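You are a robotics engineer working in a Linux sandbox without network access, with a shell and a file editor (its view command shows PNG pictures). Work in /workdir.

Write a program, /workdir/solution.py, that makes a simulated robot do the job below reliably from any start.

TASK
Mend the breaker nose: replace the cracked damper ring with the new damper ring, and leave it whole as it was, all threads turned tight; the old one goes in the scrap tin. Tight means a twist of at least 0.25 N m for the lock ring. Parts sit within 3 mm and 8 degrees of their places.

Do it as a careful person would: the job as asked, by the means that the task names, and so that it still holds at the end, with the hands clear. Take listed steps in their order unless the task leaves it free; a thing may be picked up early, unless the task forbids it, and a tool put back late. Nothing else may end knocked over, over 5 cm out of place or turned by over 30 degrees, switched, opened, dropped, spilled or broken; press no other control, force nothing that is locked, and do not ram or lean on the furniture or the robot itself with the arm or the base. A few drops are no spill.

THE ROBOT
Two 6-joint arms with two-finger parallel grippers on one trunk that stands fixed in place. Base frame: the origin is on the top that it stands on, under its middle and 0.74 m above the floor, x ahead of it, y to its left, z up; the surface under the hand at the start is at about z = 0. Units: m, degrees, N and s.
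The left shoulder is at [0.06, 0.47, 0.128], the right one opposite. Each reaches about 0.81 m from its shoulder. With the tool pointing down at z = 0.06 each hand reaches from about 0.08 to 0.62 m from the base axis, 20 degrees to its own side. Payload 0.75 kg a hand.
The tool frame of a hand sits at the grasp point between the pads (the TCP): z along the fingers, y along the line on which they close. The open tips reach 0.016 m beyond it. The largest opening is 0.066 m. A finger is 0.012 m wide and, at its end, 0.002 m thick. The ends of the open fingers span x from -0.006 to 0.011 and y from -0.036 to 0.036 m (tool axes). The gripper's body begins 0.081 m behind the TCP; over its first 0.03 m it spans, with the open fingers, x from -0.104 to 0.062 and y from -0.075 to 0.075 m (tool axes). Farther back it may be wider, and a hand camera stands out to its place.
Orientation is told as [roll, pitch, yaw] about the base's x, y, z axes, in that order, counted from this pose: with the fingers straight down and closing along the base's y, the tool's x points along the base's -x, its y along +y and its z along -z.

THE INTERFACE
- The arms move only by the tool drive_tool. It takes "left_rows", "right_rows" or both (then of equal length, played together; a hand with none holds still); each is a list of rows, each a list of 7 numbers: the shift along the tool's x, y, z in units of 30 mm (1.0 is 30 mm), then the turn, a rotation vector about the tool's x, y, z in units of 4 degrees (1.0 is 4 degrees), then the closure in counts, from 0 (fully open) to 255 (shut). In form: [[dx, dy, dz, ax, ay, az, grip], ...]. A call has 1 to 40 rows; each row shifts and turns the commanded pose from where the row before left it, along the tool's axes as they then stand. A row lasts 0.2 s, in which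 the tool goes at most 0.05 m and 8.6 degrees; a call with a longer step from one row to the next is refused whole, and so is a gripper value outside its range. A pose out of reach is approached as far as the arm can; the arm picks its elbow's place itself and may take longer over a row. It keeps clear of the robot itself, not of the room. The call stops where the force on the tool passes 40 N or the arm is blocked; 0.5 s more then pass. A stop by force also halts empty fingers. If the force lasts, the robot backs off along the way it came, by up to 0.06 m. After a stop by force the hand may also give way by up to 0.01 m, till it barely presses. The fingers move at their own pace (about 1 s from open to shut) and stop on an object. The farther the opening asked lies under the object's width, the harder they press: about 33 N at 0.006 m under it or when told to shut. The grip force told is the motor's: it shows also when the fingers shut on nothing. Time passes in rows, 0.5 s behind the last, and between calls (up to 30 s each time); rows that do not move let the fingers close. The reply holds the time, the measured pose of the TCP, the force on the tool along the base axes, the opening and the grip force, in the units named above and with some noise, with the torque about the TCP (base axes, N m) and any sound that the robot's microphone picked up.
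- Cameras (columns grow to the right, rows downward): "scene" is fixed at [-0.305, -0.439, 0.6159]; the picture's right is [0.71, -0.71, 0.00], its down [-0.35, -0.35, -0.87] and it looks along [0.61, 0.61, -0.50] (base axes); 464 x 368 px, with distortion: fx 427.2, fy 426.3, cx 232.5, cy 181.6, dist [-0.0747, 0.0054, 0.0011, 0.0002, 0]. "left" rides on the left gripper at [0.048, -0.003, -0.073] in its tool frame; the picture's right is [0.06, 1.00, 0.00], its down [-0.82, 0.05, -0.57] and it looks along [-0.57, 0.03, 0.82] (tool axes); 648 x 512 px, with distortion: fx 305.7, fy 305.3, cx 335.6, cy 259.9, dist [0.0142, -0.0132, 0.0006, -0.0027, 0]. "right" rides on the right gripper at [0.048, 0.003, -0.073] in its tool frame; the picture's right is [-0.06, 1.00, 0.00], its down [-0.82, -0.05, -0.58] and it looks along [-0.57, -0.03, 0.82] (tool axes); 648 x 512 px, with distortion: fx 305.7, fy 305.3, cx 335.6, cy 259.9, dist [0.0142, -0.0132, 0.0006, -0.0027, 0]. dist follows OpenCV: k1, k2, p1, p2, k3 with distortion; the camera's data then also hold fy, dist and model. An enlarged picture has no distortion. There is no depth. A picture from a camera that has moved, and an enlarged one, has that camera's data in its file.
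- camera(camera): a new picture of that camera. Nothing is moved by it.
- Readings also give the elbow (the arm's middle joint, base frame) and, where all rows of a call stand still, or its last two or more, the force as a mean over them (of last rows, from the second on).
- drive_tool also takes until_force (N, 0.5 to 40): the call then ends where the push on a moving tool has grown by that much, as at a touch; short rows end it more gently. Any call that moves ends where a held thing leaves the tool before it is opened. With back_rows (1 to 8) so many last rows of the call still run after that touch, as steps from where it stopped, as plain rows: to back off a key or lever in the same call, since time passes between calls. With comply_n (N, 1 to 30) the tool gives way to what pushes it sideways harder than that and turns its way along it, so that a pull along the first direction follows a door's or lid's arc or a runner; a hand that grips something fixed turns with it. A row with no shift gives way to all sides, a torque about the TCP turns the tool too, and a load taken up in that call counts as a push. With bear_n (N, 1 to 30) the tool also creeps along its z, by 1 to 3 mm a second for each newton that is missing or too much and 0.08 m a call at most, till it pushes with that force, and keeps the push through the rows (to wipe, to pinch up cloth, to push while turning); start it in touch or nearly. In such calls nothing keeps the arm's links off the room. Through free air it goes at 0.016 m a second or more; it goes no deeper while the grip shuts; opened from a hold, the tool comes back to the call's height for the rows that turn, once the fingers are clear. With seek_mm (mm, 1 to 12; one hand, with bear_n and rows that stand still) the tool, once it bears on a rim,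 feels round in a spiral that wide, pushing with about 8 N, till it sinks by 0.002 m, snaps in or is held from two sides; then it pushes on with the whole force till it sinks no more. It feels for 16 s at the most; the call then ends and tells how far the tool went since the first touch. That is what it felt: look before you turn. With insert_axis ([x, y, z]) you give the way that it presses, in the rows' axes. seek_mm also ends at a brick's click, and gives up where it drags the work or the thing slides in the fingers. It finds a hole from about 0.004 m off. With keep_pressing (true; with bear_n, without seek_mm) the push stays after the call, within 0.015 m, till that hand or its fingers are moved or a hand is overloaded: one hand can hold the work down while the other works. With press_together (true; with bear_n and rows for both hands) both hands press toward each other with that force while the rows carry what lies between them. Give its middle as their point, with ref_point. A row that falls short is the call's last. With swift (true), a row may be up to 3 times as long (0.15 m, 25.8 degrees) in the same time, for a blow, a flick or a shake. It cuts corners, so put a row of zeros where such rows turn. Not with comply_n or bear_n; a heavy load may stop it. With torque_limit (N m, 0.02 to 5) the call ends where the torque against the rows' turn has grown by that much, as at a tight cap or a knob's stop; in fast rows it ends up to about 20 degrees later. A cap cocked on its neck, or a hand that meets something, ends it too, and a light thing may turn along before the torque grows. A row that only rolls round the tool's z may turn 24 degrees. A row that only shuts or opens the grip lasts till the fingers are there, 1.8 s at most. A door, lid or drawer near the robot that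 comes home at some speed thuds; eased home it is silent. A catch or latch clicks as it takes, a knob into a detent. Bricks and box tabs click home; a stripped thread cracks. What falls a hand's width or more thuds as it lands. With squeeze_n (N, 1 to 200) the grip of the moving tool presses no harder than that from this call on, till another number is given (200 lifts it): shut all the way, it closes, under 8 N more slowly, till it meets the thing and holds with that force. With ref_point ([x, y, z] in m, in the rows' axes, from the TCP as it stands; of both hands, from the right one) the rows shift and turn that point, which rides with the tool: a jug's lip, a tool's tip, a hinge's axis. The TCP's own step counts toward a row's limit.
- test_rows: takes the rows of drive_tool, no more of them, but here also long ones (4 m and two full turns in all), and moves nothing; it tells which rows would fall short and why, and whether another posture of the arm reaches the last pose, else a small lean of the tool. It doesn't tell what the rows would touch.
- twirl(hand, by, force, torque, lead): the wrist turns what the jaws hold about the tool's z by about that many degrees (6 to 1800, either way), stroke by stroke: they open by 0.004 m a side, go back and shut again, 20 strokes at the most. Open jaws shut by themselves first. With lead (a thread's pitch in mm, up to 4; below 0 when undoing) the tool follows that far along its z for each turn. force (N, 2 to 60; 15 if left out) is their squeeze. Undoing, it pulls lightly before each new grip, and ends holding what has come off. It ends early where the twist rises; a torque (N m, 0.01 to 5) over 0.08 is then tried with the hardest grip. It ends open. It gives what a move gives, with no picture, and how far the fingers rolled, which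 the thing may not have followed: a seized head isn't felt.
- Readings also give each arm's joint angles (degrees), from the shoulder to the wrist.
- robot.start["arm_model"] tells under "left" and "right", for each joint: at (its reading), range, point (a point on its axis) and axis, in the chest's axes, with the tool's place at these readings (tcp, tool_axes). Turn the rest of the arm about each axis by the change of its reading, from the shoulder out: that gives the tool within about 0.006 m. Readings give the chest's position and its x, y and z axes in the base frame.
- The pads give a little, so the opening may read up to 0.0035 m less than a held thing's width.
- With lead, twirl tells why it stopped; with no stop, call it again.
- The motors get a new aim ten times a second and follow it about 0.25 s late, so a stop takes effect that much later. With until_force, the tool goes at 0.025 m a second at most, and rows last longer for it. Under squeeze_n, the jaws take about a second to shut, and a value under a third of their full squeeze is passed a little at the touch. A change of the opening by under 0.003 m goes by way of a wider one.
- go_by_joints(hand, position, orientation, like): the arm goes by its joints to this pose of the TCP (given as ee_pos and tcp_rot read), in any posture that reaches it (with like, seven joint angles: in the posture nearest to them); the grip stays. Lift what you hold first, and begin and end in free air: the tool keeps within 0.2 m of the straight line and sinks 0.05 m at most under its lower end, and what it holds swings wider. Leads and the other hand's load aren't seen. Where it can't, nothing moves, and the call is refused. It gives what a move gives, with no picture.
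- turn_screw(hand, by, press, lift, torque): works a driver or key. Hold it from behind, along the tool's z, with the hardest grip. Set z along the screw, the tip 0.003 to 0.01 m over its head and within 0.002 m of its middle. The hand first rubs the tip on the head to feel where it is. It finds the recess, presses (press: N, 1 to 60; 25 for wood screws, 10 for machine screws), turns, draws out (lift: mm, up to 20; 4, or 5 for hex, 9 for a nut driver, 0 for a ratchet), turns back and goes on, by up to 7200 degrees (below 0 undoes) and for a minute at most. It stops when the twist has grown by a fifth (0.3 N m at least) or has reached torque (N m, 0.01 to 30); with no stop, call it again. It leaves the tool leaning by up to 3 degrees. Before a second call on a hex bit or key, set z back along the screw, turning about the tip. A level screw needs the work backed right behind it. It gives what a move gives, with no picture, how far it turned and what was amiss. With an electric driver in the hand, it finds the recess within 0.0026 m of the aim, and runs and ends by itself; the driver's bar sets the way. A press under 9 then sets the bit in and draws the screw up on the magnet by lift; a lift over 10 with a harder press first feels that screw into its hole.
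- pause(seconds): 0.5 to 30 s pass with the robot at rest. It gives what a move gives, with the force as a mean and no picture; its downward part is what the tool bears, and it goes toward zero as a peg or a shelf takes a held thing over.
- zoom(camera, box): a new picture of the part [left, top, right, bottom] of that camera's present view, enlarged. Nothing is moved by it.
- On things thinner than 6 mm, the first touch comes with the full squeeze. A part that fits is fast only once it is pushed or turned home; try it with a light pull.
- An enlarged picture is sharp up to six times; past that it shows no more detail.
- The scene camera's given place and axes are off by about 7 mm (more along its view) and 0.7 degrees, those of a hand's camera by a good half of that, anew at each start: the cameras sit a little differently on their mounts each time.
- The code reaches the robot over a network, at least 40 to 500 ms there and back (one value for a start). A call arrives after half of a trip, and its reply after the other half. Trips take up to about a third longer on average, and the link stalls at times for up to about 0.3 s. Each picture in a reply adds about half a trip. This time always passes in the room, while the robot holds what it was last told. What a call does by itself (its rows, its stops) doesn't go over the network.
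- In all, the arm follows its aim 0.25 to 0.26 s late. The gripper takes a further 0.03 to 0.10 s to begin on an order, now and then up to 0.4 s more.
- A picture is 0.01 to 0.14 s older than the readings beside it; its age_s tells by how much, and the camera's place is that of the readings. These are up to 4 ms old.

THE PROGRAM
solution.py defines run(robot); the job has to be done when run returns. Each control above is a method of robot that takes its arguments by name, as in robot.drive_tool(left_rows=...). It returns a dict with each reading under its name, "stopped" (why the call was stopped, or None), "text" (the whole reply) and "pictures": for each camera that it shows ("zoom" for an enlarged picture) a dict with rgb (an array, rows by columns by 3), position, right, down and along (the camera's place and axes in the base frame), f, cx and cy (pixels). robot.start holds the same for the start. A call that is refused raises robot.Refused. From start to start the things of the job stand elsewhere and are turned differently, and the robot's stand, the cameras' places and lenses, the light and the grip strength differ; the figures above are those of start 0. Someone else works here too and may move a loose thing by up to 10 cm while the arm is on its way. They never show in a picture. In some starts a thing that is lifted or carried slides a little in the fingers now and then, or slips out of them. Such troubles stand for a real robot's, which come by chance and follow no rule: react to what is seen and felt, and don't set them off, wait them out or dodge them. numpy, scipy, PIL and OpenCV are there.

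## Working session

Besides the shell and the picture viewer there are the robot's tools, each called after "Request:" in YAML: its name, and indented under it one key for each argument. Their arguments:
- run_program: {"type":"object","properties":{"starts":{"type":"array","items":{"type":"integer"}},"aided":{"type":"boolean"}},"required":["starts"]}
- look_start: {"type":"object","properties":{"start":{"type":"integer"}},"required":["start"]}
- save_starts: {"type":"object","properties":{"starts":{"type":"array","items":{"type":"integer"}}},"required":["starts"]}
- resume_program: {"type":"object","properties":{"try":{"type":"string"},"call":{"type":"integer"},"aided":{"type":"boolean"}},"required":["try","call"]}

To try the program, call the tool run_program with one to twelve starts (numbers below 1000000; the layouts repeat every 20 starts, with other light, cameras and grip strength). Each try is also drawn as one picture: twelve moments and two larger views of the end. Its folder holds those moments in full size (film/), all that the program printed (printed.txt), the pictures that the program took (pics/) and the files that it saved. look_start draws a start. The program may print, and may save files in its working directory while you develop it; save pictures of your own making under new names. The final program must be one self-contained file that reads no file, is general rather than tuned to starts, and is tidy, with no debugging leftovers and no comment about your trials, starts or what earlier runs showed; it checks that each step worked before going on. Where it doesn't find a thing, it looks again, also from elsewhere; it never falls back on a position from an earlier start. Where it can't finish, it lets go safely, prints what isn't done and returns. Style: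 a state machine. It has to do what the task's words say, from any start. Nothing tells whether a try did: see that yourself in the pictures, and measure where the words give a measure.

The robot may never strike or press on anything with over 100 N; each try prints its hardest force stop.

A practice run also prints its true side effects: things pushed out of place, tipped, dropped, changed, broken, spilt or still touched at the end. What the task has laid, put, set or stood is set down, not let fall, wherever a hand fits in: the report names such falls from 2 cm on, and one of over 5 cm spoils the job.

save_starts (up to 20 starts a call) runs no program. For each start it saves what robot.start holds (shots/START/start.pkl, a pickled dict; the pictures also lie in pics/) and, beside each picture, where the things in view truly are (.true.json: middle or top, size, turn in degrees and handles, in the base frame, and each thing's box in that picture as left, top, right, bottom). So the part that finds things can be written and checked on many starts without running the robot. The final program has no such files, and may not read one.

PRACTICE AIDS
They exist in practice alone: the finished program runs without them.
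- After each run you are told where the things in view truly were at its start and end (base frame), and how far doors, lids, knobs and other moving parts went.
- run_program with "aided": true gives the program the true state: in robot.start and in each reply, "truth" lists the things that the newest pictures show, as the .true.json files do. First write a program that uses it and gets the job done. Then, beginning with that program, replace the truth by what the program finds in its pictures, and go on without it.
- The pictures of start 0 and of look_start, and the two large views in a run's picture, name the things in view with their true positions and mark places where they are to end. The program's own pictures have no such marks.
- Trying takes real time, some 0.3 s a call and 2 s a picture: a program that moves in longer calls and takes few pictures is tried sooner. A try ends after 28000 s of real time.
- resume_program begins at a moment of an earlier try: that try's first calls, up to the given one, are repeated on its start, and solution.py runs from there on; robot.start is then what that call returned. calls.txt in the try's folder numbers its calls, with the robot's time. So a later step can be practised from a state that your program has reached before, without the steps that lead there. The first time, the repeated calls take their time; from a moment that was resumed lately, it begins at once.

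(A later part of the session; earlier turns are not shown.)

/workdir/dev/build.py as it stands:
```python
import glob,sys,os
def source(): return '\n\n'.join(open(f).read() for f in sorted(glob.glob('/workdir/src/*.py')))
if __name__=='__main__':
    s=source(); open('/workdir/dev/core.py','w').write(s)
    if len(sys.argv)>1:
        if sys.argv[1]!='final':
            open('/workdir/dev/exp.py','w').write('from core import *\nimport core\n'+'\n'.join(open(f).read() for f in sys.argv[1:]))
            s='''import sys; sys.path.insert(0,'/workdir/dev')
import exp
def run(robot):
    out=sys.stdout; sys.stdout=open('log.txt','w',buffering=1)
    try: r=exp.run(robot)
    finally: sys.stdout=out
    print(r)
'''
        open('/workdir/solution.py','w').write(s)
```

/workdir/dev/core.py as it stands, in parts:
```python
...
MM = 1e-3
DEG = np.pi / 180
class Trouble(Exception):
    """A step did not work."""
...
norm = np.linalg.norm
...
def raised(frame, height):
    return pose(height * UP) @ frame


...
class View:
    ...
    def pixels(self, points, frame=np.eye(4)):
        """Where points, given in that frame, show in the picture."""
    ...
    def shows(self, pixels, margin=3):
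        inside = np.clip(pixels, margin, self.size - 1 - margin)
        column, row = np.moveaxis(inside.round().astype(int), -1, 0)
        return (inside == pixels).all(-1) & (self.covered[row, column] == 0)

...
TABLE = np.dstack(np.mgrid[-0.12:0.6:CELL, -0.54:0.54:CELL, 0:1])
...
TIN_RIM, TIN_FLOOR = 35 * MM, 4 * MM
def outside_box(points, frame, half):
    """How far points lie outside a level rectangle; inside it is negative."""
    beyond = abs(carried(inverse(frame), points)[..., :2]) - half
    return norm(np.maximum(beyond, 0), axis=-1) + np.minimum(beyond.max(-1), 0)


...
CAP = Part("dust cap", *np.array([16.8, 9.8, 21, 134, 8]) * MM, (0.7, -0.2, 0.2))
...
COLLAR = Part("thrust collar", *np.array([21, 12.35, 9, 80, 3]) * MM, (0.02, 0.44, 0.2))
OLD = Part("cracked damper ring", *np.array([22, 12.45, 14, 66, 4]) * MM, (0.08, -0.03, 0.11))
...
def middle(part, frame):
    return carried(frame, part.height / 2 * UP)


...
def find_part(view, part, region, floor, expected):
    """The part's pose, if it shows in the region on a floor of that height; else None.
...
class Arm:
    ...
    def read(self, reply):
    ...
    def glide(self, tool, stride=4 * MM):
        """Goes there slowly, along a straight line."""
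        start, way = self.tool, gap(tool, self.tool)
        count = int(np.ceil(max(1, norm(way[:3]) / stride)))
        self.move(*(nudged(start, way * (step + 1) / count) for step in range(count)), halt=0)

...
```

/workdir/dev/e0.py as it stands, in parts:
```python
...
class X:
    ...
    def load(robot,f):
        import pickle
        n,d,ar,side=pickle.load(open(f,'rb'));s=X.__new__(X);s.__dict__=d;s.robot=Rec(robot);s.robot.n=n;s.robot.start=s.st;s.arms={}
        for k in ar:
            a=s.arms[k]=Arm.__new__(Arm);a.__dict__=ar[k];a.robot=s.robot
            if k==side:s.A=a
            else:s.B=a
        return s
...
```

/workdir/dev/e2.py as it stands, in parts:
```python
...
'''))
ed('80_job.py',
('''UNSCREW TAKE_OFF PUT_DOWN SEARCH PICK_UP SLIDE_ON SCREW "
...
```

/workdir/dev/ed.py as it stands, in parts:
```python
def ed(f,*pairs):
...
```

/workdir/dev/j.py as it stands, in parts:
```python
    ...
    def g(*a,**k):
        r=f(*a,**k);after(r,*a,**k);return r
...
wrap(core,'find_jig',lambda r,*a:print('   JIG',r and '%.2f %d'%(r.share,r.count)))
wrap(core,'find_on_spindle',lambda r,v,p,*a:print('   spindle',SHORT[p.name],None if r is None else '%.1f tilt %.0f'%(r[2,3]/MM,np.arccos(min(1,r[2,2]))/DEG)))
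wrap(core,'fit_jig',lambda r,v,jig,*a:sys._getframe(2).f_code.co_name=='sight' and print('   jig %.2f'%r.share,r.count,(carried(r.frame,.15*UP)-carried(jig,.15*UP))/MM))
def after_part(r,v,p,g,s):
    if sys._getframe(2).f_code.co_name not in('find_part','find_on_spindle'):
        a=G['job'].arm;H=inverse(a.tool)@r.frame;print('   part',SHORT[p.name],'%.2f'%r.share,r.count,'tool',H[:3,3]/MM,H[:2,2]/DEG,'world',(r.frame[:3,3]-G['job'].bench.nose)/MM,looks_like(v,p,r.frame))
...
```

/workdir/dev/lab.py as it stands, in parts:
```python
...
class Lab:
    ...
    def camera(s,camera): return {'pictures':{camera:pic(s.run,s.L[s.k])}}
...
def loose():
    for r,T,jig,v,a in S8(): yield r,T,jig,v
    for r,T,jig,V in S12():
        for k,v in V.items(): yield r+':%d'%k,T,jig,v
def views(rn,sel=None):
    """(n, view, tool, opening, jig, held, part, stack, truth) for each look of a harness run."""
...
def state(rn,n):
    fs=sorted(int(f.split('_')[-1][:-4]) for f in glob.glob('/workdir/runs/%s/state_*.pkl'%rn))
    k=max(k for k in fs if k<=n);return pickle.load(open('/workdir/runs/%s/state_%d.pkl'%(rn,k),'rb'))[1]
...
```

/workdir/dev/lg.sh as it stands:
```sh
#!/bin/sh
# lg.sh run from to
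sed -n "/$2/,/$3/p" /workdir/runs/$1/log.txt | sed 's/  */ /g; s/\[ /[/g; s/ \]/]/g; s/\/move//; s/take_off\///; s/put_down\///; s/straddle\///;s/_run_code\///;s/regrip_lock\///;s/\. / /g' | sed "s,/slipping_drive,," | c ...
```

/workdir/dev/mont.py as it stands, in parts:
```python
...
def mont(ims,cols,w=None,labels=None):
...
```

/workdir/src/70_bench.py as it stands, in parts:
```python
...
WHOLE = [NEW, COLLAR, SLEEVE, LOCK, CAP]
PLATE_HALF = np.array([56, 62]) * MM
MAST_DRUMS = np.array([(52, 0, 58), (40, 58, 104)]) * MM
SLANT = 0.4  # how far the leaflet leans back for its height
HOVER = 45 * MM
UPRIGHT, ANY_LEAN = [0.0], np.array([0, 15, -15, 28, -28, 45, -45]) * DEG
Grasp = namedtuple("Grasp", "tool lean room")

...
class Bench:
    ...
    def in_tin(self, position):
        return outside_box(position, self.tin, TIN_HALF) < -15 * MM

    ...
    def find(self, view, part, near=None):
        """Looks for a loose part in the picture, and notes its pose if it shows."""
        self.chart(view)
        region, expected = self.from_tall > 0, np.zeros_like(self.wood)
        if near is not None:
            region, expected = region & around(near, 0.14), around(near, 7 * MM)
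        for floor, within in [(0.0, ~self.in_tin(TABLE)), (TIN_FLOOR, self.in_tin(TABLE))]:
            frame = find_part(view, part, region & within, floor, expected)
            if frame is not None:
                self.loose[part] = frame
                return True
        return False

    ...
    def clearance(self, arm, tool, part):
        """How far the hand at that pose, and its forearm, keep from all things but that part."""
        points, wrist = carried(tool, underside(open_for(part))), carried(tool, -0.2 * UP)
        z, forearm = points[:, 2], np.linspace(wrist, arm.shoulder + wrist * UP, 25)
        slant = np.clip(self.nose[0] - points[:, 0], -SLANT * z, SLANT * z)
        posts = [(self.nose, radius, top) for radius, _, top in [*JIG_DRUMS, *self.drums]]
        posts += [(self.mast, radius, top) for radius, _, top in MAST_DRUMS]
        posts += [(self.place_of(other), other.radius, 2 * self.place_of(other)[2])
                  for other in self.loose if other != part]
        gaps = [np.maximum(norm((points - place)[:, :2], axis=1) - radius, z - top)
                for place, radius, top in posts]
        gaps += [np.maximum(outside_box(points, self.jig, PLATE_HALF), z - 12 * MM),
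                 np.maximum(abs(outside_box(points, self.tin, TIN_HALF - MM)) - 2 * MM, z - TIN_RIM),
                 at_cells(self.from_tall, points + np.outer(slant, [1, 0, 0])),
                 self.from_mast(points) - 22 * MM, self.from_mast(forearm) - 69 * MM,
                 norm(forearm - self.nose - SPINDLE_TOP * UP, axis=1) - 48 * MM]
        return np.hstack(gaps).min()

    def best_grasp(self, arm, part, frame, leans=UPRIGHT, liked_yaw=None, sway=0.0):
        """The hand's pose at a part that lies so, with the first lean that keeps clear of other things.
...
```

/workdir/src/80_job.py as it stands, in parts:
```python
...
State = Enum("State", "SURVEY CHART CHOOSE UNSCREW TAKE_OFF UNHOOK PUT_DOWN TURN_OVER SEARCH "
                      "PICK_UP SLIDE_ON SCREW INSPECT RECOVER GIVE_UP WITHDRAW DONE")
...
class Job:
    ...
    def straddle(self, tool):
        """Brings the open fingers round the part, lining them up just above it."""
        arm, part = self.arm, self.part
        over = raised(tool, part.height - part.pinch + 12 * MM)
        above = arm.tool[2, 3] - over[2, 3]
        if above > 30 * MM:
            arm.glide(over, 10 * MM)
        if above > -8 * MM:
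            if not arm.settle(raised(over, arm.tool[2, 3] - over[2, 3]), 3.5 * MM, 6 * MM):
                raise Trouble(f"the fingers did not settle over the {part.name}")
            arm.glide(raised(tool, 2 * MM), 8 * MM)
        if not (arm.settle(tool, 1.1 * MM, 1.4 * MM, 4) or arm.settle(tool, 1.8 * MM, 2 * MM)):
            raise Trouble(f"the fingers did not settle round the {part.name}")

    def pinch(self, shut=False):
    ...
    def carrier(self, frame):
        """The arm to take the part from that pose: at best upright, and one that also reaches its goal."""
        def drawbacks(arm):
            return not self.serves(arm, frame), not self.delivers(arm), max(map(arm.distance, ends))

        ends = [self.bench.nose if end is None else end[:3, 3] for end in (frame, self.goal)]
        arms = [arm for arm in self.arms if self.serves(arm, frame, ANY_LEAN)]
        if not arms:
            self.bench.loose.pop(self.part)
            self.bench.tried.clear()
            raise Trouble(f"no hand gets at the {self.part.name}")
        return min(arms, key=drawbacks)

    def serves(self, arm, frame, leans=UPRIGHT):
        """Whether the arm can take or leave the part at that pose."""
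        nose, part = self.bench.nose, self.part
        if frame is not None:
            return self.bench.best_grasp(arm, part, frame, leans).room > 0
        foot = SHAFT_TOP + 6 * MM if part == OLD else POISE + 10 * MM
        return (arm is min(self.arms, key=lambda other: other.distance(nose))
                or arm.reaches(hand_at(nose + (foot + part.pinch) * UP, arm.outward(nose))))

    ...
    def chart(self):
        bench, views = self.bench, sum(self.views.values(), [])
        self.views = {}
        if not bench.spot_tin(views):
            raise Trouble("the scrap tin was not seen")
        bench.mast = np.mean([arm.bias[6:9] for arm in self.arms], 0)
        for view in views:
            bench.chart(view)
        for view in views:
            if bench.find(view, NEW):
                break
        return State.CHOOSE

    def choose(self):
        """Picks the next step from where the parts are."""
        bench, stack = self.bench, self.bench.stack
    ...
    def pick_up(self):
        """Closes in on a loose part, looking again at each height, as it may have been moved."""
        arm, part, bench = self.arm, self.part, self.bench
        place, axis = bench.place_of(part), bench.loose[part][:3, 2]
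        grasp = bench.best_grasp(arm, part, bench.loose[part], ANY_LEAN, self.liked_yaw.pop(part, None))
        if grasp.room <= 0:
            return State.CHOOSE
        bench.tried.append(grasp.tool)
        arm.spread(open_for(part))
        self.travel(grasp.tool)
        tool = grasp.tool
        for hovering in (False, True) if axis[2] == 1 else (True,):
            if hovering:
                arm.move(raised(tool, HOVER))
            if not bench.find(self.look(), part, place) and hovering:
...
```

```bash
cd /workdir; N=40 W=130 dev/lg.sh 035_start163 'PICK_UP lock' 'CHOOSE' | grep -v settle | head -32; echo 'dict(seed=5,most=3,table=(150,300),spindle=(70,200),chance=(.35,.35))' > dev/slip.txt; python3 dev/build.py dev/j.py dev/x_slip.py
```

```text
== 472 PICK_UP lock t 1330 real 0
473 l pick_up/travel 15 [-52.3 140.2 178.] [0.2 -0.8] j6 -100 w 51.8 g 0 [-1 4 -2.] -0.04 
474 l pick_up 7 [-52.9 140.3 55.2] [-0.1 0.2] j6 -100 w 51.8 g 0 [-1 1 -6.] 0.01 
475 look
 part lock 0.36 42 tool [-2.4 -2.3 66.] [-4.3 16.6] world [-54.2 141.3 5.2] False
 part lock 0.36 36 tool [-3.7 -3.7 66.6] [8.9 8.7] world [-55.6 142.4 4.6] False
 part lock 0.33 31 tool [-5.7 0.1 65.9] [17.2 -7.7] world [-57 138.4 5.4] False
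 part lock 0.29 32 tool [-3.8 0.6 67.1] [6.5 -21.1] world [-55.1 138.1 4.1] False
 part lock 0.33 39 tool [-2.2 0.1 67.1] [-15.5 -13.1] world [-53.6 138.9 4.2] False
 part lock 0.40 47 tool [-1.7 -1.9 66.5] [-18.2 6.] world [-53.5 140.9 4.8] False
 part lock 0.35 40 tool [1.3 -5.1 59.2] [-5 38.2] world [-50.9 144.5 12.1] False
 part lock 0.29 34 tool [-0.6 -3.8 58.7] [16.1 32.2] world [-52.6 143 12.5] False
 part lock 0.29 33 tool [-7.4 -4.8 59.6] [34.6 16.8] world [-59.4 142.9 11.7] False
 part lock 0.39 44 tool [-1.9 -2.1 59.9] [38.6 -5.9] world [-53.6 141.1 11.4] False
 part lock 0.30 35 tool [0.4 2 59.3] [31 -26.9] world [-50.7 137.3 11.9] False
 part lock 0.35 40 tool [-0.4 0.5 59.1] [5.7 -38.9] world [-51.8 138.7 12.1] False
 part lock 0.32 37 tool [1.3 0.5 60.5] [-20.3 -32.4] world [-50.1 139 10.8] False
 part lock 0.40 45 tool [4.3 2 57.3] [-32.8 -18.6] world [-46.9 137.9 13.9] False
 part lock 0.50 62 tool [2.5 -0.5 58.2] [-37.4 1.3] world [-49 140.1 13.1] False
 part lock 0.35 40 tool [7.4 -5.5 59.7] [-25.2 29.1] world [-45 145.8 11.6] False
 part lock 0.34 41 tool [-0 -10 53.5] [-7.5 51.9] world [-53 149.2 17.8] False
 part lock 0.33 41 tool [-3.4 -5.3 53.2] [18.2 49.1] world [-55.6 144 18.1] False
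 part lock 0.41 48 tool [-6.3 -4.4 54.7] [38.5 33.6] world [-58.3 142.6 16.5] False
 part lock 0.38 44 tool [-0.5 -2.7 55.5] [51.6 9.5] world [-52.3 141.8 15.8] False
 part lock 0.32 37 tool [0.7 0.5 55.5] [49.9 -17.2] world [-50.7 138.9 15.8] False
 part lock 0.32 37 tool [-6.2 5.6 53.7] [30.3 -42.1] world [-56.7 132.8 17.5] False
 part lock 0.33 40 tool [-2.7 3.5 53.8] [8.5 -51.6] world [-53.5 135.4 17.4] False
 part lock 0.35 26 tool [7.8 2.6 56.5] [-18.9 -48.5] world [-43.4 137.9 14.7] False
 part lock 0.35 26 tool [6.8 -0.5 53.7] [-41.7 -31.9] world [-44.8 140.8 17.5] True
 part lock 0.43 32 tool [7.6 0.3 56.4] [-49.1 -6.] world [-43.8 140.1 14.8] False
 part lock 0.32 25 tool [4.7 -1.8 53.5] [-46.9 17.9] world [-47 141.8 17.8] False
 part lock 0.37 28 tool [1.7 -7.3 52.8] [-32.4 41.6] world [-50.8 146.7 18.5] False
```

Request:
run_program:
  starts: [181,182,183,184,186,188,189,196]
  aided: true

```text
start 181: the program ran to its end; ended at 685 s after 337 calls; force stops 0; side effects: none; picture: runs/036_start181/film.png
truly, at the start (base frame, m): new damper ring middle [0.219, 0.215, 0.007], turned -90.0 degrees; thrust collar middle [0.235, -0.01, 0.084], turned -90.0 degrees; grip sleeve middle [0.235, -0.01, 0.105], turned -90.0 degrees; lock ring middle [0.235, -0.01, 0.127], turned -90.0 degrees; dust cap middle [0.235, -0.01, 0.145], turned -90.0 degrees; cracked damper ring middle [0.235, -0.01, 0.073], turned -90.0 degrees; scrap tin top [0.142, -0.137, 0.004], turned -94.0 degrees; breaker leaflet middle [0.487, 0.076, 0.133], turned -87.0 degrees; scrap tin middle [0.142, -0.137, 0.018], turned -94.0 degrees
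truly, at the end (base frame, m): new damper ring middle [0.235, -0.01, 0.073], turned -103.0 degrees; thrust collar middle [0.235, -0.01, 0.084], turned -86.0 degrees; grip sleeve middle [0.235, -0.01, 0.105], turned -87.0 degrees; lock ring middle [0.235, -0.01, 0.127], turned -115.0 degrees; dust cap middle [0.235, -0.01, 0.145], turned -91.0 degrees; cracked damper ring middle [0.141, -0.139, 0.011], turned -163.0 degrees; scrap tin top [0.142, -0.137, 0.004], turned -94.0 degrees; demolition breaker middle [0.489, -0.424, 0.04], turned -90.0 degrees; breaker leaflet middle [0.487, 0.076, 0.133], turned -87.0 degrees; scrap tin middle [0.142, -0.137, 0.018], turned -94.0 degrees
calls 337 t 685 real 608 ['82 heard: thud', '82 INJECT lock at [103. -66. 174.] -> [104. -64. 0.] 0', '182 collar e held thing left the tool; the commanded pose is now the measured one', '224 sleeve e held thing left the tool; the commanded pose is now the measured one']

start 182: the program ran to its end; ended at 628 s after 289 calls; force stops 0; side effects: none; picture: runs/036_start182/film.png
truly, at the start (base frame, m): new damper ring middle [0.277, 0.255, 0.007], turned -21.0 degrees; grip sleeve middle [0.235, 0.04, 0.105], turned -90.0 degrees; lock ring middle [0.235, 0.04, 0.127], turned -90.0 degrees; dust cap middle [0.235, 0.04, 0.145], turned -90.0 degrees; cracked damper ring middle [0.235, 0.04, 0.073], turned -90.0 degrees; scrap tin top [0.151, -0.134, 0.004], turned -91.0 degrees; breaker leaflet middle [0.469, 0.06, 0.133], turned -91.0 degrees; scrap tin middle [0.151, -0.134, 0.018], turned -91.0 degrees; demolition breaker middle [0.489, -0.374, 0.04], turned -90.0 degrees
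truly, at the end (base frame, m): new damper ring middle [0.235, 0.04, 0.073], turned -44.0 degrees; thrust collar middle [0.191, 0.096, 0.013], turned -85.0 degrees; grip sleeve middle [0.301, 0.146, 0.016], turned -95.0 degrees; lock ring middle [0.216, 0.148, 0.006], turned -29.0 degrees; dust cap middle [0.141, 0.079, 0.011], turned -1.0 degrees; cracked damper ring middle [0.152, -0.134, 0.011], turned -45.0 degrees; scrap tin top [0.151, -0.133, 0.004], turned -91.0 degrees; demolition breaker middle [0.489, -0.374, 0.04], turned -90.0 degrees; breaker leaflet middle [0.469, 0.06, 0.133], turned -91.0 degrees; scrap tin middle [0.151, -0.133, 0.018], turned -91.0 degrees
calls 289 t 628 real 660 ['123 heard: thud', '123 INJECT collar at [-35. 51. 170.] -> [-44. 56. 3.] 10', '143 heard: thud', '143 INJECT old at [-34. -55. 176.] -> [ 35. -222. 0.] 0', '160 INJECT old at [ -46. -192. 192.] -> [ 23. -192. 0.] 180', '213 collar Trouble: no hand gets at the thrust collar', '220 collar Trouble: no hand gets at the thrust collar']

start 183: the program ran to its end; ended at 875 s after 388 calls; force stops 0; side effects: none; picture: runs/036_start183/film.png
truly, at the start (base frame, m): new damper ring middle [0.32, 0.098, 0.007], turned 147.0 degrees; thrust collar middle [0.235, -0.01, 0.084], turned -90.0 degrees; grip sleeve middle [0.235, -0.01, 0.105], turned -90.0 degrees; lock ring middle [0.235, -0.01, 0.127], turned -90.0 degrees; dust cap middle [0.235, -0.01, 0.145], turned -90.0 degrees; cracked damper ring middle [0.235, -0.01, 0.073], turned -90.0 degrees; scrap tin top [0.227, -0.168, 0.004], turned -110.0 degrees; breaker leaflet middle [0.493, 0.121, 0.133], turned -92.0 degrees; scrap tin middle [0.227, -0.168, 0.018], turned -110.0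 degrees
truly, at the end (base frame, m): new damper ring middle [0.235, -0.01, 0.073], turned 142.0 degrees; thrust collar middle [0.235, -0.01, 0.084], turned 129.0 degrees; grip sleeve middle [0.235, -0.01, 0.105], turned -144.0 degrees; lock ring middle [0.235, -0.01, 0.127], turned 4.0 degrees; dust cap middle [0.175, -0.093, 0.017], turned 2.0 degrees; cracked damper ring middle [0.227, -0.168, 0.011], turned -177.0 degrees; scrap tin top [0.227, -0.168, 0.004], turned -110.0 degrees; demolition breaker middle [0.489, -0.424, 0.04], turned -90.0 degrees; breaker leaflet middle [0.493, 0.121, 0.133], turned -92.0 degrees; scrap tin middle [0.227, -0.168, 0.018], turned -110.0 degrees
calls 388 t 875 real 846 ['37 heard: thud', '37 INJECT cap at [-68. -49. 175.] -> [-60. -83. -3.] 90', '207 heard: thud', '207 INJECT sleeve at [-128. -134. 180.] -> [-129. -137. 0.] 0', '302 cap Trouble: no hand gets at the dust cap', '309 cap Trouble: no hand gets at the dust cap']

start 184: the program ran to its end; ended at 3442 s after 695 calls; force stops 0; side effects: none; picture: runs/036_start184/film.png
truly, at the start (base frame, m): new damper ring middle [0.266, 0.086, 0.007], turned -176.0 degrees; thrust collar middle [0.235, -0.01, 0.084], turned -90.0 degrees; grip sleeve middle [0.235, -0.01, 0.105], turned -90.0 degrees; lock ring middle [0.235, -0.01, 0.127], turned -90.0 degrees; dust cap middle [0.235, -0.01, 0.145], turned -90.0 degrees; cracked damper ring middle [0.235, -0.01, 0.073], turned -90.0 degrees; scrap tin top [0.193, -0.207, 0.004], turned -88.0 degrees; breaker leaflet middle [0.496, 0.092, 0.133], turned -86.0 degrees; scrap tin middle [0.193, -0.207, 0.018], turned -88.0 degrees
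truly, at the end (base frame, m): new damper ring middle [0.266, 0.086, 0.007], turned -176.0 degrees; thrust collar middle [0.235, -0.01, 0.085], turned -90.0 degrees; lock ring middle [0.484, -0.336, 0.019], turned 114.0 degrees; dust cap middle [0.14, -0.048, 0.011], turned -180.0 degrees; cracked damper ring middle [0.235, -0.01, 0.073], turned -90.0 degrees; demolition breaker middle [0.489, -0.424, 0.04], turned -90.0 degrees; breaker leaflet middle [0.496, 0.092, 0.133], turned -86.0 degrees; scrap tin middle [0.192, -0.208, 0.018], turned -88.0 degrees
calls 695 t 3442 real 4576 ['81 heard: thud', '81 INJECT lock at [ 34. -48. 168.] -> [ 249. -326. -8.] 90', '122 lock Trouble: the lock ring was not seen', '166 lock Trouble: the lock ring was not seen', '431 heard: thud', '431 INJECT sleeve at [ 37. -51. 165.] -> [ -51. -595. -1.] 90', '472 sleeve Trouble: the grip sleeve was not seen', '516 sleeve Trouble: the grip sleeve was not seen']

start 186: the program ran to its end; ended at 667 s after 348 calls; force stops 0; side effects: none; picture: runs/036_start186/film.png
truly, at the start (base frame, m): new damper ring middle [0.211, 0.12, 0.007], turned -54.0 degrees; thrust collar middle [0.285, -0.01, 0.084], turned -90.0 degrees; grip sleeve middle [0.285, -0.01, 0.105], turned -90.0 degrees; lock ring middle [0.285, -0.01, 0.127], turned -90.0 degrees; dust cap middle [0.285, -0.01, 0.145], turned -90.0 degrees; cracked damper ring middle [0.285, -0.01, 0.073], turned -90.0 degrees; scrap tin top [0.198, -0.217, 0.004], turned -79.0 degrees; scrap tin middle [0.198, -0.217, 0.018], turned -79.0 degrees; breaker leaflet middle [0.498, -0.059, 0.133], turned -100.0 degrees
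truly, at the end (base frame, m): new damper ring middle [0.285, -0.01, 0.073], turned -42.0 degrees; thrust collar middle [0.285, -0.01, 0.084], turned -103.0 degrees; grip sleeve middle [0.285, -0.01, 0.105], turned -90.0 degrees; lock ring middle [0.285, -0.01, 0.127], turned -44.0 degrees; dust cap middle [0.285, -0.01, 0.145], turned -90.0 degrees; cracked damper ring middle [0.202, -0.215, 0.011], turned -142.0 degrees; demolition breaker middle [0.539, -0.424, 0.04], turned -90.0 degrees; scrap tin middle [0.198, -0.217, 0.018], turned -79.0 degrees; breaker leaflet middle [0.498, -0.059, 0.133], turned -100.0 degrees
calls 348 t 667 real 619 ['181 heard: thud', '181 INJECT collar at [-163. -92. 178.] -> [-171. -80. 0.] 0', '247 heard: thud', '247 INJECT lock at [ 36. -111. 186.] -> [ 25. -108. 0.] 0', '262 INJECT lock at [ 32. -106. 181.] -> [ 22. -108. 0.] 0']

start 188: the program ran to its end; ended at 1201 s after 655 calls; force stops 0; side effects: nose cap on the floor; picture: runs/036_start188/film.png
truly, at the start (base frame, m): new damper ring middle [0.306, 0.186, 0.007], turned -127.0 degrees; grip sleeve middle [0.235, -0.01, 0.105], turned -90.0 degrees; lock ring middle [0.235, -0.01, 0.127], turned -90.0 degrees; dust cap middle [0.235, -0.01, 0.145], turned -90.0 degrees; cracked damper ring middle [0.235, -0.01, 0.073], turned -90.0 degrees; scrap tin top [0.186, -0.251, 0.004], turned -130.0 degrees; scrap tin middle [0.186, -0.251, 0.018], turned -130.0 degrees; breaker leaflet middle [0.502, 0.02, 0.133], turned -88.0 degrees; demolition breaker middle [0.489, -0.424, 0.04], turned -90.0 degrees
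truly, at the end (base frame, m): new damper ring middle [0.306, 0.186, 0.007], turned -127.0 degrees; thrust collar middle [0.235, -0.01, 0.084], turned -90.0 degrees; grip sleeve middle [0.235, -0.01, 0.105], turned -90.0 degrees; lock ring middle [0.235, -0.01, 0.127], turned -90.0 degrees; cracked damper ring middle [0.235, -0.01, 0.073], turned -90.0 degrees; scrap tin top [0.186, -0.251, 0.004], turned -130.0 degrees; demolition breaker middle [0.489, -0.424, 0.04], turned -90.0 degrees; scrap tin middle [0.186, -0.251, 0.018], turned -130.0 degrees; breaker leaflet middle [0.502, 0.02, 0.133], turned -88.0 degrees
calls 655 t 1201 real 1074 ['39 heard: thud, thud, thud', '39 INJECT cap at [-51. -33. 172.] -> [-1017. -105. -735.] 152', '80 cap Trouble: the dust cap was not seen', '124 cap Trouble: the dust cap was not seen']

start 189: the program ran to its end; ended at 761 s after 358 calls; force stops 0; side effects: none; picture: runs/036_start189/film.png
truly, at the start (base frame, m): new damper ring middle [0.303, 0.08, 0.007], turned -21.0 degrees; thrust collar middle [0.235, -0.01, 0.084], turned -90.0 degrees; grip sleeve middle [0.235, -0.01, 0.105], turned -90.0 degrees; lock ring middle [0.235, -0.01, 0.127], turned -90.0 degrees; dust cap middle [0.235, -0.01, 0.145], turned -90.0 degrees; cracked damper ring middle [0.235, -0.01, 0.073], turned -90.0 degrees; breaker leaflet middle [0.482, 0.139, 0.133], turned -94.0 degrees; scrap tin middle [0.184, -0.189, 0.018], turned -127.0 degrees; demolition breaker middle [0.489, -0.424, 0.04], turned -90.0 degrees
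truly, at the end (base frame, m): new damper ring middle [0.235, -0.01, 0.073], turned 6.0 degrees; thrust collar middle [0.235, -0.01, 0.084], turned -88.0 degrees; grip sleeve middle [0.235, -0.01, 0.105], turned -96.0 degrees; lock ring middle [0.235, -0.01, 0.127], turned 33.0 degrees; dust cap middle [0.235, -0.01, 0.145], turned -88.0 degrees; cracked damper ring middle [0.184, -0.189, 0.011], turned -12.0 degrees; scrap tin top [0.184, -0.188, 0.004], turned -127.0 degrees; demolition breaker middle [0.489, -0.424, 0.04], turned -90.0 degrees; breaker leaflet middle [0.482, 0.139, 0.133], turned -94.0 degrees; scrap tin middle [0.184, -0.188, 0.018], turned -127.0 degrees
calls 358 t 761 real 654 ['89 heard: thud', '89 INJECT lock at [ 48. -108. 175.] -> [ 51. -111. 0.] 0', '107 INJECT sleeve at [ -0. -0. 169.] -> [ 0. 0. 89.] 0', '214 heard: thud', '214 INJECT collar at [-101. 43. 145.] -> [-101. 42. 0.] 0']

start 196: the program ran to its end; ended at 2297 s after 713 calls; force stops 0; side effects: damper worn was dropped, not set down; picture: runs/036_start196/film.png
truly, at the start (base frame, m): new damper ring middle [0.295, 0.205, 0.007], turned -72.0 degrees; grip sleeve middle [0.285, 0.04, 0.105], turned -90.0 degrees; lock ring middle [0.285, 0.04, 0.127], turned -90.0 degrees; dust cap middle [0.285, 0.04, 0.145], turned -90.0 degrees; cracked damper ring middle [0.285, 0.04, 0.073], turned -90.0 degrees; scrap tin top [0.233, -0.143, 0.004], turned -64.0 degrees; scrap tin middle [0.233, -0.143, 0.018], turned -64.0 degrees; breaker leaflet middle [0.491, 0.0, 0.133], turned -87.0 degrees
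truly, at the end (base frame, m): new damper ring middle [0.295, 0.205, 0.007], turned -72.0 degrees; thrust collar middle [0.187, 0.003, 0.005], turned 149.0 degrees; grip sleeve middle [0.145, 0.131, 0.026], turned -127.0 degrees; lock ring middle [0.228, 0.149, 0.006], turned -10.0 degrees; dust cap middle [0.189, 0.085, 0.011], turned -9.0 degrees; cracked damper ring middle [0.186, -0.108, 0.026], turned -154.0 degrees; scrap tin top [0.233, -0.143, 0.004], turned -64.0 degrees; demolition breaker middle [0.539, -0.374, 0.04], turned -90.0 degrees; scrap tin middle [0.233, -0.143, 0.018], turned -64.0 degrees; breaker leaflet middle [0.491, 0.0, 0.133], turned -87.0 degrees
calls 713 t 2296 real 2588 ['106 heard: thud', '106 INJECT sleeve at [-55. -25. 170.] -> [-142. 88. -2.] 90', '141 INJECT old at [ -1. -1. 163.] -> [ 0. 0. 66.] 0', '182 heard: thud', '182 INJECT old at [-101. -142. 181.] -> [ -99. -148. -3.] 90', '226 old Trouble: the cracked damper ring was not seen', '270 old Trouble: the cracked damper ring was not seen']
```

```bash
cd /workdir/dev; sed -i "s/not in('find_part','find_on_spindle')/not in('find_part','find_on_spindle','fit_askew')/" j.py; cat > t44.py <<'E'
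from lab import *
ims=[];lb=[]
for rn,P,lo,hi,nose in [('036_start182',COLLAR,123,222,[.235,.04,0]),('036_start183',CAP,37,310,[.235,-.01,0]),('036_start196',OLD,182,226,[.285,.04,0])]:
    b=state(rn,hi).bench;C=[]
    for n,v,tool,op,jig,held,part,stack,T in views(rn,range(lo,hi)):
        c=np.array(T[P.name]['centre'])-nose+b.nose
        if v.shows(v.pixels(c),25): C.append((norm(v.camera[:3,3]-c),n,v,c))
    for d,n,v,c in sorted(C,key=lambda x:x[0])[:8:2]:
        p=v.pixels(c);r=int(.06*305/d);ims.append(cv2.resize(cv2.getRectSubPix(v.rgb[...,::-1].copy(),(2*r,2*r),(float(p[0]),float(p[1]))),(300,300),interpolation=cv2.INTER_CUBIC));lb.append('%s %d'%(rn[-3:],n))
cv2.imwrite('m1.png',mont(ims,4,300,lb))
E
python3 t44.py; grep "find collar" ../runs/036_start182/log.txt | grep -v None | head -5;  grep "find cap" ../runs/036_start183/log.txt | grep -v None| head -5
```

```text
   find collar [-38.   59.7   5. ] 
   find collar [-38.5  59.3   5. ] 
   find collar [-38.4  58.7   4.8] 
   find collar [-37.5  57.8   4.9] 
   find collar [-38.9  62.1   4.5] 
   find cap [-60.9 -82.6  19.9] tilt 85 to 94
   find cap [-59.7 -81.   20. ] tilt 82 to 92
   find cap [-60.6 -82.1  20.3] tilt 83 to 93
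   find cap [-60.7 -82.3  20.3] tilt 84 to 92
   find cap [-60.8 -82.6  19.6] tilt 81 to 93
```

View /workdir/dev/m1.png

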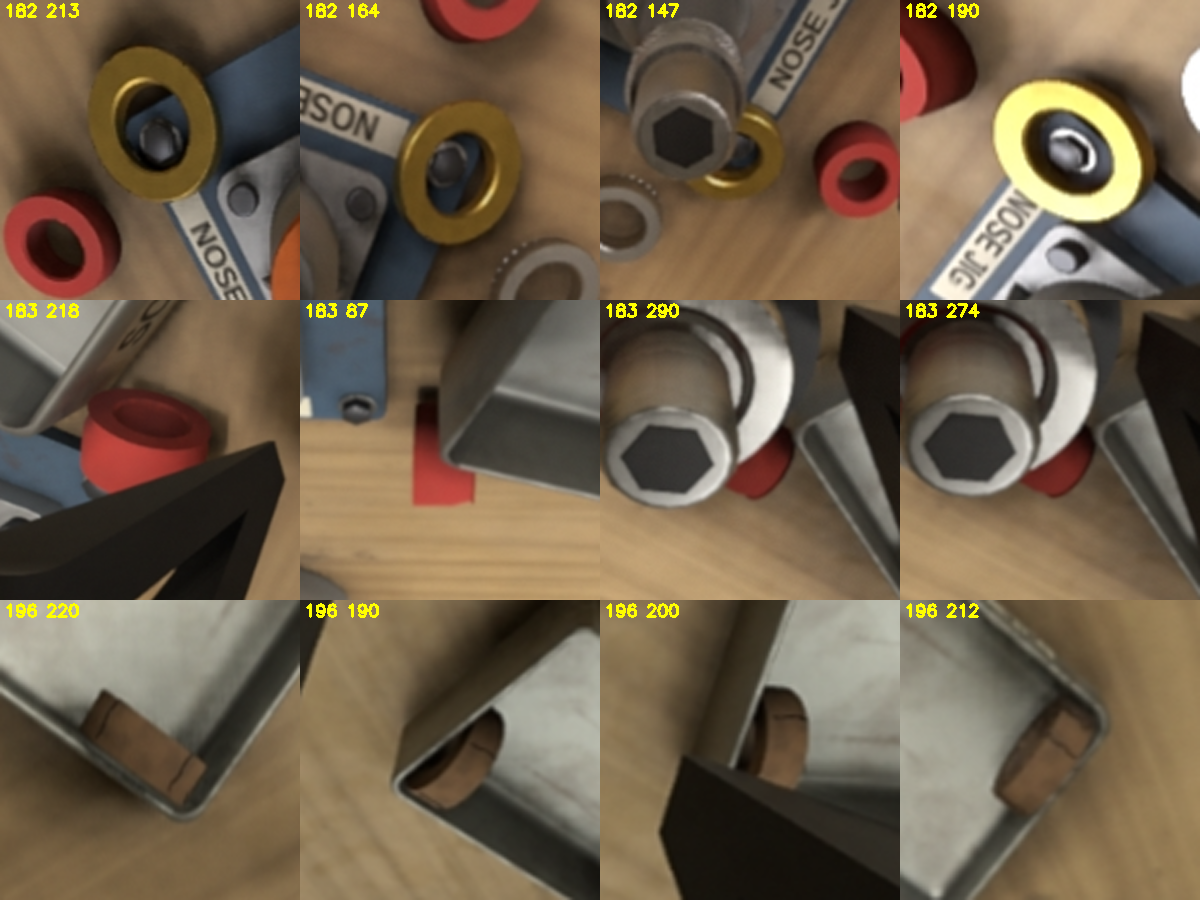

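```bash
cd /workdir/dev; python3 - <<'E'
from ed import ed
ed('70_bench.py',("PLATE_HALF = np.array([56, 62]) * MM\n","PLATE_HALF, PLATE_TOP = np.array([56, 62]) * MM, 8 * MM\nFLANGE_HALF, FLANGE_TOP = 35 * MM, 18 * MM\n"),
("""        for floor, within in [(0.0, ~self.in_tin(TABLE)), (TIN_FLOOR, self.in_tin(TABLE))]:
            frame = find_part(view, part, region & within, floor, expected)
""","""        floors = TIN_FLOOR * self.in_tin(TABLE) + PLATE_TOP * (outside_box(TABLE, self.jig, PLATE_HALF) < 0)
        for floor in np.unique(floors):
            frame = find_part(view, part, region & (floors == floor), floor, expected)
"""),("""        gaps += [np.maximum(outside_box(points, self.jig, PLATE_HALF), z - 12 * MM),
""","""        gaps += [np.maximum(outside_box(points, self.jig, PLATE_HALF), z - PLATE_TOP),
                 np.maximum(outside_box(points, self.jig, FLANGE_HALF), z - FLANGE_TOP),
"""))
E
cd ..; python3 dev/build.py dev/j.py; cd dev; cat > t45.py <<'E'
from lab import *
for rn,P,lo,hi,nose in [('036_start182',COLLAR,123,250,[.235,.04,0]),('036_start183',CAP,302,330,[.235,-.01,0])]:
    j=state(rn,hi);b=j.bench;seen=[]
    for n,v,tool,op,jig,held,part,stack,T in views(rn,range(lo,hi)):
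        c=np.array(T[P.name]['centre'])-nose+b.nose
        if v.shows(v.pixels(c),25) and held is None and not any(norm(v.camera[:3,3]-s)<.03 for s in seen):
            seen.append(v.camera[:3,3]);b.loose.pop(P,0)
            if b.find(v,P):
                f=b.loose[P];print(rn,n,(middle(P,f)-c)/MM,'tilt %.0f'%(np.arccos(f[2,2])/DEG),[('%.1f'%(g.room/MM),'%.0f'%(g.lean/DEG)) for g in [b.best_grasp(a,P,f,ANY_LEAN) for a in j.arms]])
            else: print(rn,n,None)
E
python3 t45.py
```

```text
036_start182 130 [ 5.8  5.4 -1.3] tilt 9 [('2.1', '9'), ('2.1', '-9')]
036_start182 135 [ 5.8  8.9 -9. ] tilt 0 [('-1.6', '-28'), ('-4.4', '-28')]
036_start182 147 None
036_start182 150 None
036_start182 164 [ 7.2  7.9 -9.1] tilt 0 [('-1.7', '-28'), ('-4.5', '-28')]
036_start182 185 [11.6 11.1 -8.6] tilt 0 [('-1.2', '-28'), ('-5.1', '0')]
036_start182 190 [6.6 6.  0.4] tilt 10 [('2.8', '-9'), ('3.8', '-9')]
036_start182 213 None
036_start183 302 None
036_start183 309 [0.3 2.  3. ] tilt 82 [('-1.5', '82'), ('-1.5', '83')]
```

```bash
cd /workdir/dev; python3 - <<'E'
from ed import ed
ed('70_bench.py',("""        floors = TIN_FLOOR * self.in_tin(TABLE) + PLATE_TOP * (outside_box(TABLE, self.jig, PLATE_HALF) < 0)
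""","""        on_plate = outside_box(TABLE, self.jig, PLATE_HALF) < 10 * MM
        floors = np.where(on_plate, PLATE_TOP, TIN_FLOOR * self.in_tin(TABLE))
"""),("HOVER = 45 * MM\n","HOVER = 45 * MM\nTIGHTEST = -4 * MM  # the least clearance with which a grasp is still worth a try\n"))
ed('80_job.py',("""        arms = [arm for arm in self.arms if self.serves(arm, frame, ANY_LEAN)]
""","""        arms = [arm for arm in self.arms if self.serves(arm, frame, ANY_LEAN, TIGHTEST)]
"""),("def serves(self, arm, frame, leans=UPRIGHT):","def serves(self, arm, frame, leans=UPRIGHT, room=0.0):"),
("best_grasp(arm, part, frame, leans).room > 0\n","best_grasp(arm, part, frame, leans).room > room\n"),
("        if grasp.room <= 0:\n","        if grasp.room <= TIGHTEST:\n"),
("""                    return State.CHOOSE
        raise Trouble(f"the {self.part.name} was not seen")
""","""                    return State.CHOOSE
        self.troubles += 2
        raise Trouble(f"the {self.part.name} was not seen")
"""))
E
cd ..; python3 dev/build.py dev/j.py; cd dev; python3 t45.py; grep "^== " ../runs/036_start182/log.txt | awk '$2>200 && $2<216';  grep "^== " ../runs/036_start183/log.txt | awk '$2>296 && $2<304'; echo /workdir/runs/036_start183/state_302.pkl > resume.txt
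```

```text
036_start182 130 [ 6.2  6.1 -0.3] tilt 0 [('3.2', '0'), ('3.1', '0')]
036_start182 135 None
036_start182 147 None
036_start182 150 None
036_start182 164 None
036_start182 185 None
036_start182 190 [ 6.3  5.4 -0.4] tilt 0 [('3.1', '0'), ('3.1', '0')]
036_start182 213 None
036_start183 302 None
036_start183 309 [0.3 2.  3. ] tilt 82 [('-1.5', '82'), ('-1.5', '83')]
== 211 INSPECT new t 448 real 426
== 213 CHOOSE new t 450 real 429
== 213 RECOVER collar t 450 real 431
== 300 INSPECT lock t 647 real 575
== 302 CHOOSE lock t 650 real 578
== 302 RECOVER cap t 650 real 578
```

Request:
resume_program:
  try: "036_start183"
  call: 302
  aided: true

```text
start 183: the program ran to its end; ended at 1332 s after 206 calls; force stops 7, the hardest at 56 N; side effects: none; picture: runs/037_start183/film.png
truly, at the start (base frame, m): new damper ring middle [0.32, 0.098, 0.007], turned 147.0 degrees; thrust collar middle [0.235, -0.01, 0.084], turned -90.0 degrees; grip sleeve middle [0.235, -0.01, 0.105], turned -90.0 degrees; lock ring middle [0.235, -0.01, 0.127], turned -90.0 degrees; dust cap middle [0.235, -0.01, 0.145], turned -90.0 degrees; cracked damper ring middle [0.235, -0.01, 0.073], turned -90.0 degrees; scrap tin top [0.227, -0.168, 0.004], turned -110.0 degrees; breaker leaflet middle [0.493, 0.121, 0.133], turned -92.0 degrees; scrap tin middle [0.227, -0.168, 0.018], turned -110.0 degrees
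truly, at the end (base frame, m): new damper ring middle [0.235, -0.01, 0.073], turned 142.0 degrees; thrust collar middle [0.235, -0.01, 0.084], turned 129.0 degrees; grip sleeve middle [0.235, -0.01, 0.105], turned -144.0 degrees; lock ring middle [0.235, -0.01, 0.127], turned 4.0 degrees; dust cap middle [0.171, -0.093, 0.017], turned 2.0 degrees; cracked damper ring middle [0.23, -0.154, 0.011], turned 179.0 degrees; scrap tin top [0.231, -0.154, 0.004], turned -114.0 degrees; demolition breaker middle [0.489, -0.424, 0.04], turned -90.0 degrees; breaker leaflet middle [0.493, 0.121, 0.133], turned -92.0 degrees; scrap tin middle [0.231, -0.154, 0.018], turned -114.0 degrees
calls 508 t 1332 real 693 ['323 cap s are from after the stop); the commanded pose is now the measured one', '374 cap Trouble: the fingers did not settle round the dust cap', '376 cap Trouble: no hand gets at the dust cap', '396 cap s are from after the stop); the commanded pose is now the measured one', '438 cap Trouble: the fingers did not settle round the dust cap', '440 cap Trouble: no hand gets at the dust cap']
```

```bash
cd /workdir; N=40 W=150 dev/lg.sh 037_start183 'PICK_UP cap' 'RECOVER' | head -30
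```

```text
== 309 PICK_UP cap t 662 real 18
310 r pick_up/travel 8 [-61.1 -80.9 172.9] [-1.3 14.7] j6 -24 w 47.6 g 0 [-0 2 -2.] -0.01 
311 r pick_up 7 [-58.9 -79.1 61.3] [-1.2 14.8] j6 -27 w 47.6 g 0 [0 2 -5.] -0.05 
312 look
 find cap None 
 find cap None 
 find cap None 
== 312 SEARCH cap t 674 real 34
313 r search/travel 7 [-57.6 -82.5 183.8] [-1.1 16.1] j6 -25 w 47.6 g 0 [2 3 6.] 0.01 
314 look
 find cap [-59.5 -82.8 19.7] tilt 88 to -89
== 314 CHOOSE cap t 685 real 47
== 314 PICK_UP cap t 685 real 47
315 r pick_up/travel 6 [-58.3 -80.7 174.8] [-0.2 -0.] j6 -20 w 47.6 g 0 [3 11 4.] -0.02 
316 r pick_up 7 [-58.8 -83.7 57.5] [-0.1 -0.2] j6 -20 w 47.6 g 0 [-2 -2 -6.] 0.02 
317 look
 find cap [-59 -82.8 17.8] tilt 88 to -89
318 r settle 4 [-57.7 -81.3 58.6] [-0.1 0.] j6 -20 w 47.6 g 0 [0 2 -0.] -0.03 
319 r glide 9 [-53.1 -71.4 33.7] [1.4 3.] j6 -19 w 47.9 g 1 [1 -3 16.] -0.01 
 T old [-7 -151 14.] tilt 16 yaw -179.0
 T tin [-5 -150 0.] tilt 16 yaw -111.0
320 r settle 5 [-53 -70.3 33.6] [1.5 3.3] j6 -19 w 47.9 g 1 [2 4 19.] -0.09 
 T old [-7 -151 15.] tilt 18 yaw -179.0
 T tin [-5 -149 0.] tilt 18 yaw -111.0
321 r settle 6 [-53.3 -70.4 33.6] [1.4 3.2] j6 -19 w 48.1 g 2 [-0 -8 19.] -0.08 
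322 r settle 6 [-53.5 -70.3 33.5] [1.4 3.3] j6 -19 w 48.1 g 2 [0 -4 23.] -0.01 
323 r settle 6 [-53.2 -70.1 33.5] [1.5 3.3] j6 -19 w 47.7 g 1 [-1 -3 3.] -0.07 ['stops so far: 1, the hardest at 40 N', 'stopped in row 5 (right hand)
Trouble: the right arm was stopped: stopped in row 5 (right hand): the force on the tool passed its limit at 40 N (the readings are from after the sto
!! cap s are from after the stop); the commanded pose is now the measured one
== 323 RECOVER cap t 718 real 79
```

```bash
cd /workdir/dev; python3 - <<'E'
from ed import ed
ed('70_bench.py',("TIGHTEST = -4 * MM  # the least clearance with which a grasp is still worth a try\n",""))
ed('80_job.py',("ANY_LEAN, TIGHTEST)","ANY_LEAN)"),("leans=UPRIGHT, room=0.0):","leans=UPRIGHT):"),
("best_grasp(arm, part, frame, leans).room > room\n","best_grasp(arm, part, frame, leans).room > 0\n"),
("grasp.room <= TIGHTEST","grasp.room <= 0"),
("""            arm.glide(raised(tool, 2 * MM), 8 * MM)
""","""            arm.glide(raised(tool, 2 * MM), 8 * MM)
            if arm.tool[2, 3] > tool[2, 3] + 11 * MM:
                raise Trouble(f"the fingers met something beside the {part.name}")
"""))
E
cat > x_gap.py <<'E'
E
python3 - <<'E'
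import glob,re,numpy as np
# height left after the descent, against the height at the pinch that follows
R=[]
for f in glob.glob('/workdir/runs/03[1346]_*/log.txt')+glob.glob('/workdir/runs/02[026]_*/log.txt'):
    z=None
    for l in open(f):
        m=re.match(r'\d+ [lr] (\S+) \d+ \[\s*(\S+)\s+(\S+)\s+(\S+?)\s*\]',l)
        if not m: continue
        if m[1]=='straddle/glide/move': z=float(m[4])
        elif 'pinch' in m[1] and z is not None: R.append(z-float(m[4]));z=None
        elif 'settle' not in m[1]: z=None
R=np.sort(R);print(len(R),R[:3],R[-12:],R.mean(),R.std())
E
cd ..; python3 dev/build.py dev/j.py; python3 - <<'E'
import sys;sys.path.insert(0,'/workdir/dev')
from lab import *
print(pickle.load(open('/workdir/runs/036_start182/state_213.pkl','rb'))[2])
E
echo /workdir/runs/036_start182/state_213.pkl > dev/resume.txt
```

```text
465 [-8.3 -6.3 -5.8] [4.1 4.2 4.4 4.6 5.  5.  5.1 5.5 5.6 5.6 6.2 6.5] -0.09548387096774201 2.2521008190581124
RECOVER
```

Request:
resume_program:
  try: "036_start182"
  call: 213
  aided: true

```text
start 182: the program ran to its end; ended at 723 s after 136 calls; force stops 0; side effects: none; picture: runs/038_start182/film.png
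truly, at the start (base frame, m): new damper ring middle [0.277, 0.255, 0.007], turned -21.0 degrees; grip sleeve middle [0.235, 0.04, 0.105], turned -90.0 degrees; lock ring middle [0.235, 0.04, 0.127], turned -90.0 degrees; dust cap middle [0.235, 0.04, 0.145], turned -90.0 degrees; cracked damper ring middle [0.235, 0.04, 0.073], turned -90.0 degrees; scrap tin top [0.151, -0.134, 0.004], turned -91.0 degrees; breaker leaflet middle [0.469, 0.06, 0.133], turned -91.0 degrees; scrap tin middle [0.151, -0.134, 0.018], turned -91.0 degrees; demolition breaker middle [0.489, -0.374, 0.04], turned -90.0 degrees
truly, at the end (base frame, m): new damper ring middle [0.235, 0.04, 0.073], turned -45.0 degrees; thrust collar middle [0.235, 0.04, 0.084], turned -65.0 degrees; grip sleeve middle [0.235, 0.04, 0.105], turned 170.0 degrees; lock ring middle [0.235, 0.04, 0.127], turned 16.0 degrees; dust cap middle [0.235, 0.04, 0.145], turned -90.0 degrees; cracked damper ring middle [0.152, -0.134, 0.011], turned -45.0 degrees; scrap tin top [0.151, -0.133, 0.004], turned -91.0 degrees; demolition breaker middle [0.489, -0.374, 0.04], turned -90.0 degrees; breaker leaflet middle [0.469, 0.06, 0.133], turned -91.0 degrees; scrap tin middle [0.151, -0.133, 0.018], turned -91.0 degrees
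calls 349 t 723 real 347 []
```

```bash
cd /workdir; python3 - <<'E'
import glob,re
n=0
for f in sorted(glob.glob('runs/0*/log.txt')):
    L=open(f).read().split('\n');n+=len(L)>500
    st=''
    for i,l in enumerate(L):
        if l.startswith('== '): st=' '.join(l.split()[2:4])
        if re.match(r'\d+ [lr] ',l) and 'left the tool' in l:
            part=st.split()[-1];T=next((x for x in L[i:i+25] if x.startswith('   T '+part)),'')
            print(f[5:-8],st,l.split()[2].split('/')[-2],re.sub(r'\s+',' ',l[l.index('['):l.index(']')+1]),'thud'*('thud' in l),re.sub(r'\s+',' ',T)[3:].split(' yaw')[0])
print(n)
E
```

```text
015_start21 TAKE_OFF old glide [ -0.3 2.6 140.8]  old [ 0. 0. 66.] tilt 0
017_start26 SLIDE_ON lock glide [ -1.5 -0. 148.3]  lock [ 1. -1. 141.] tilt 0
017_start36 SLIDE_ON collar travel [-76.4 143.2 52. ]  
017_start38 PICK_UP lock glide [-90.6 -82. 53.7]  lock [-87. -83. 0.] tilt 0
020_start125 TAKE_OFF collar glide [ 0.9 -2.8 176. ]  collar [ -1. 0. 122.] tilt 18
022_start142 PUT_DOWN collar move [-155.6 122.7 174.6] thud collar [-155. 105. 0.] tilt 0
022_start142 SLIDE_ON lock move [-84. 83.5 189.5] thud lock [ 55. 173. -4.] tilt 66
022_start150 PUT_DOWN collar move [-167. -60.7 179.7] thud collar [-125. -54. 0.] tilt 180
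023_start149 PICK_UP lock move [-86.1 -79.5 49.2]  
023_start153 SLIDE_ON lock move [ -72.8 -134.9 188.3] thud lock [ -46. -100. 0.] tilt 0
026_start162 PUT_DOWN collar travel [-83. 69.3 176.4] thud 
026_start164 TAKE_OFF lock glide [ 0.7 1.3 141.5]  
031_start158 PUT_DOWN collar set_down [ 102. -158.9 48.7]  collar [ 116. -157. 0.] tilt 0
031_start158 PICK_UP collar glide [ 117.2 -159.3 50.5]  collar [ 118. -155. 0.] tilt 0
031_start199 PUT_DOWN lock travel [ 59.9 -121.3 178.7] thud lock [ 112. -110. 0.] tilt 0
034_start163 TURN_OVER collar turn_over [-167.1 192.3 24.6]  collar [-169. 187. 0.] tilt 0
034_start163 SLIDE_ON collar travel [-169.8 174.3 183.2]  collar [-173. 176. 0.] tilt 0
034_start163 PICK_UP sleeve glide [-132.9 117.8 63.8]  sleeve [-131. 111. 0.] tilt 0
034_start166 PUT_DOWN lock travel [ 49.9 176.5 180.9] thud lock [ -6. 374. 0.] tilt 79
036_start181 SLIDE_ON collar move [ 16.5 -161.1 185.8]  collar [ 14. -177. 0.] tilt 0
036_start181 PICK_UP sleeve move [ 102. -150.2 67.7]  sleeve [ 104. -151. 0.] tilt 0
102
```

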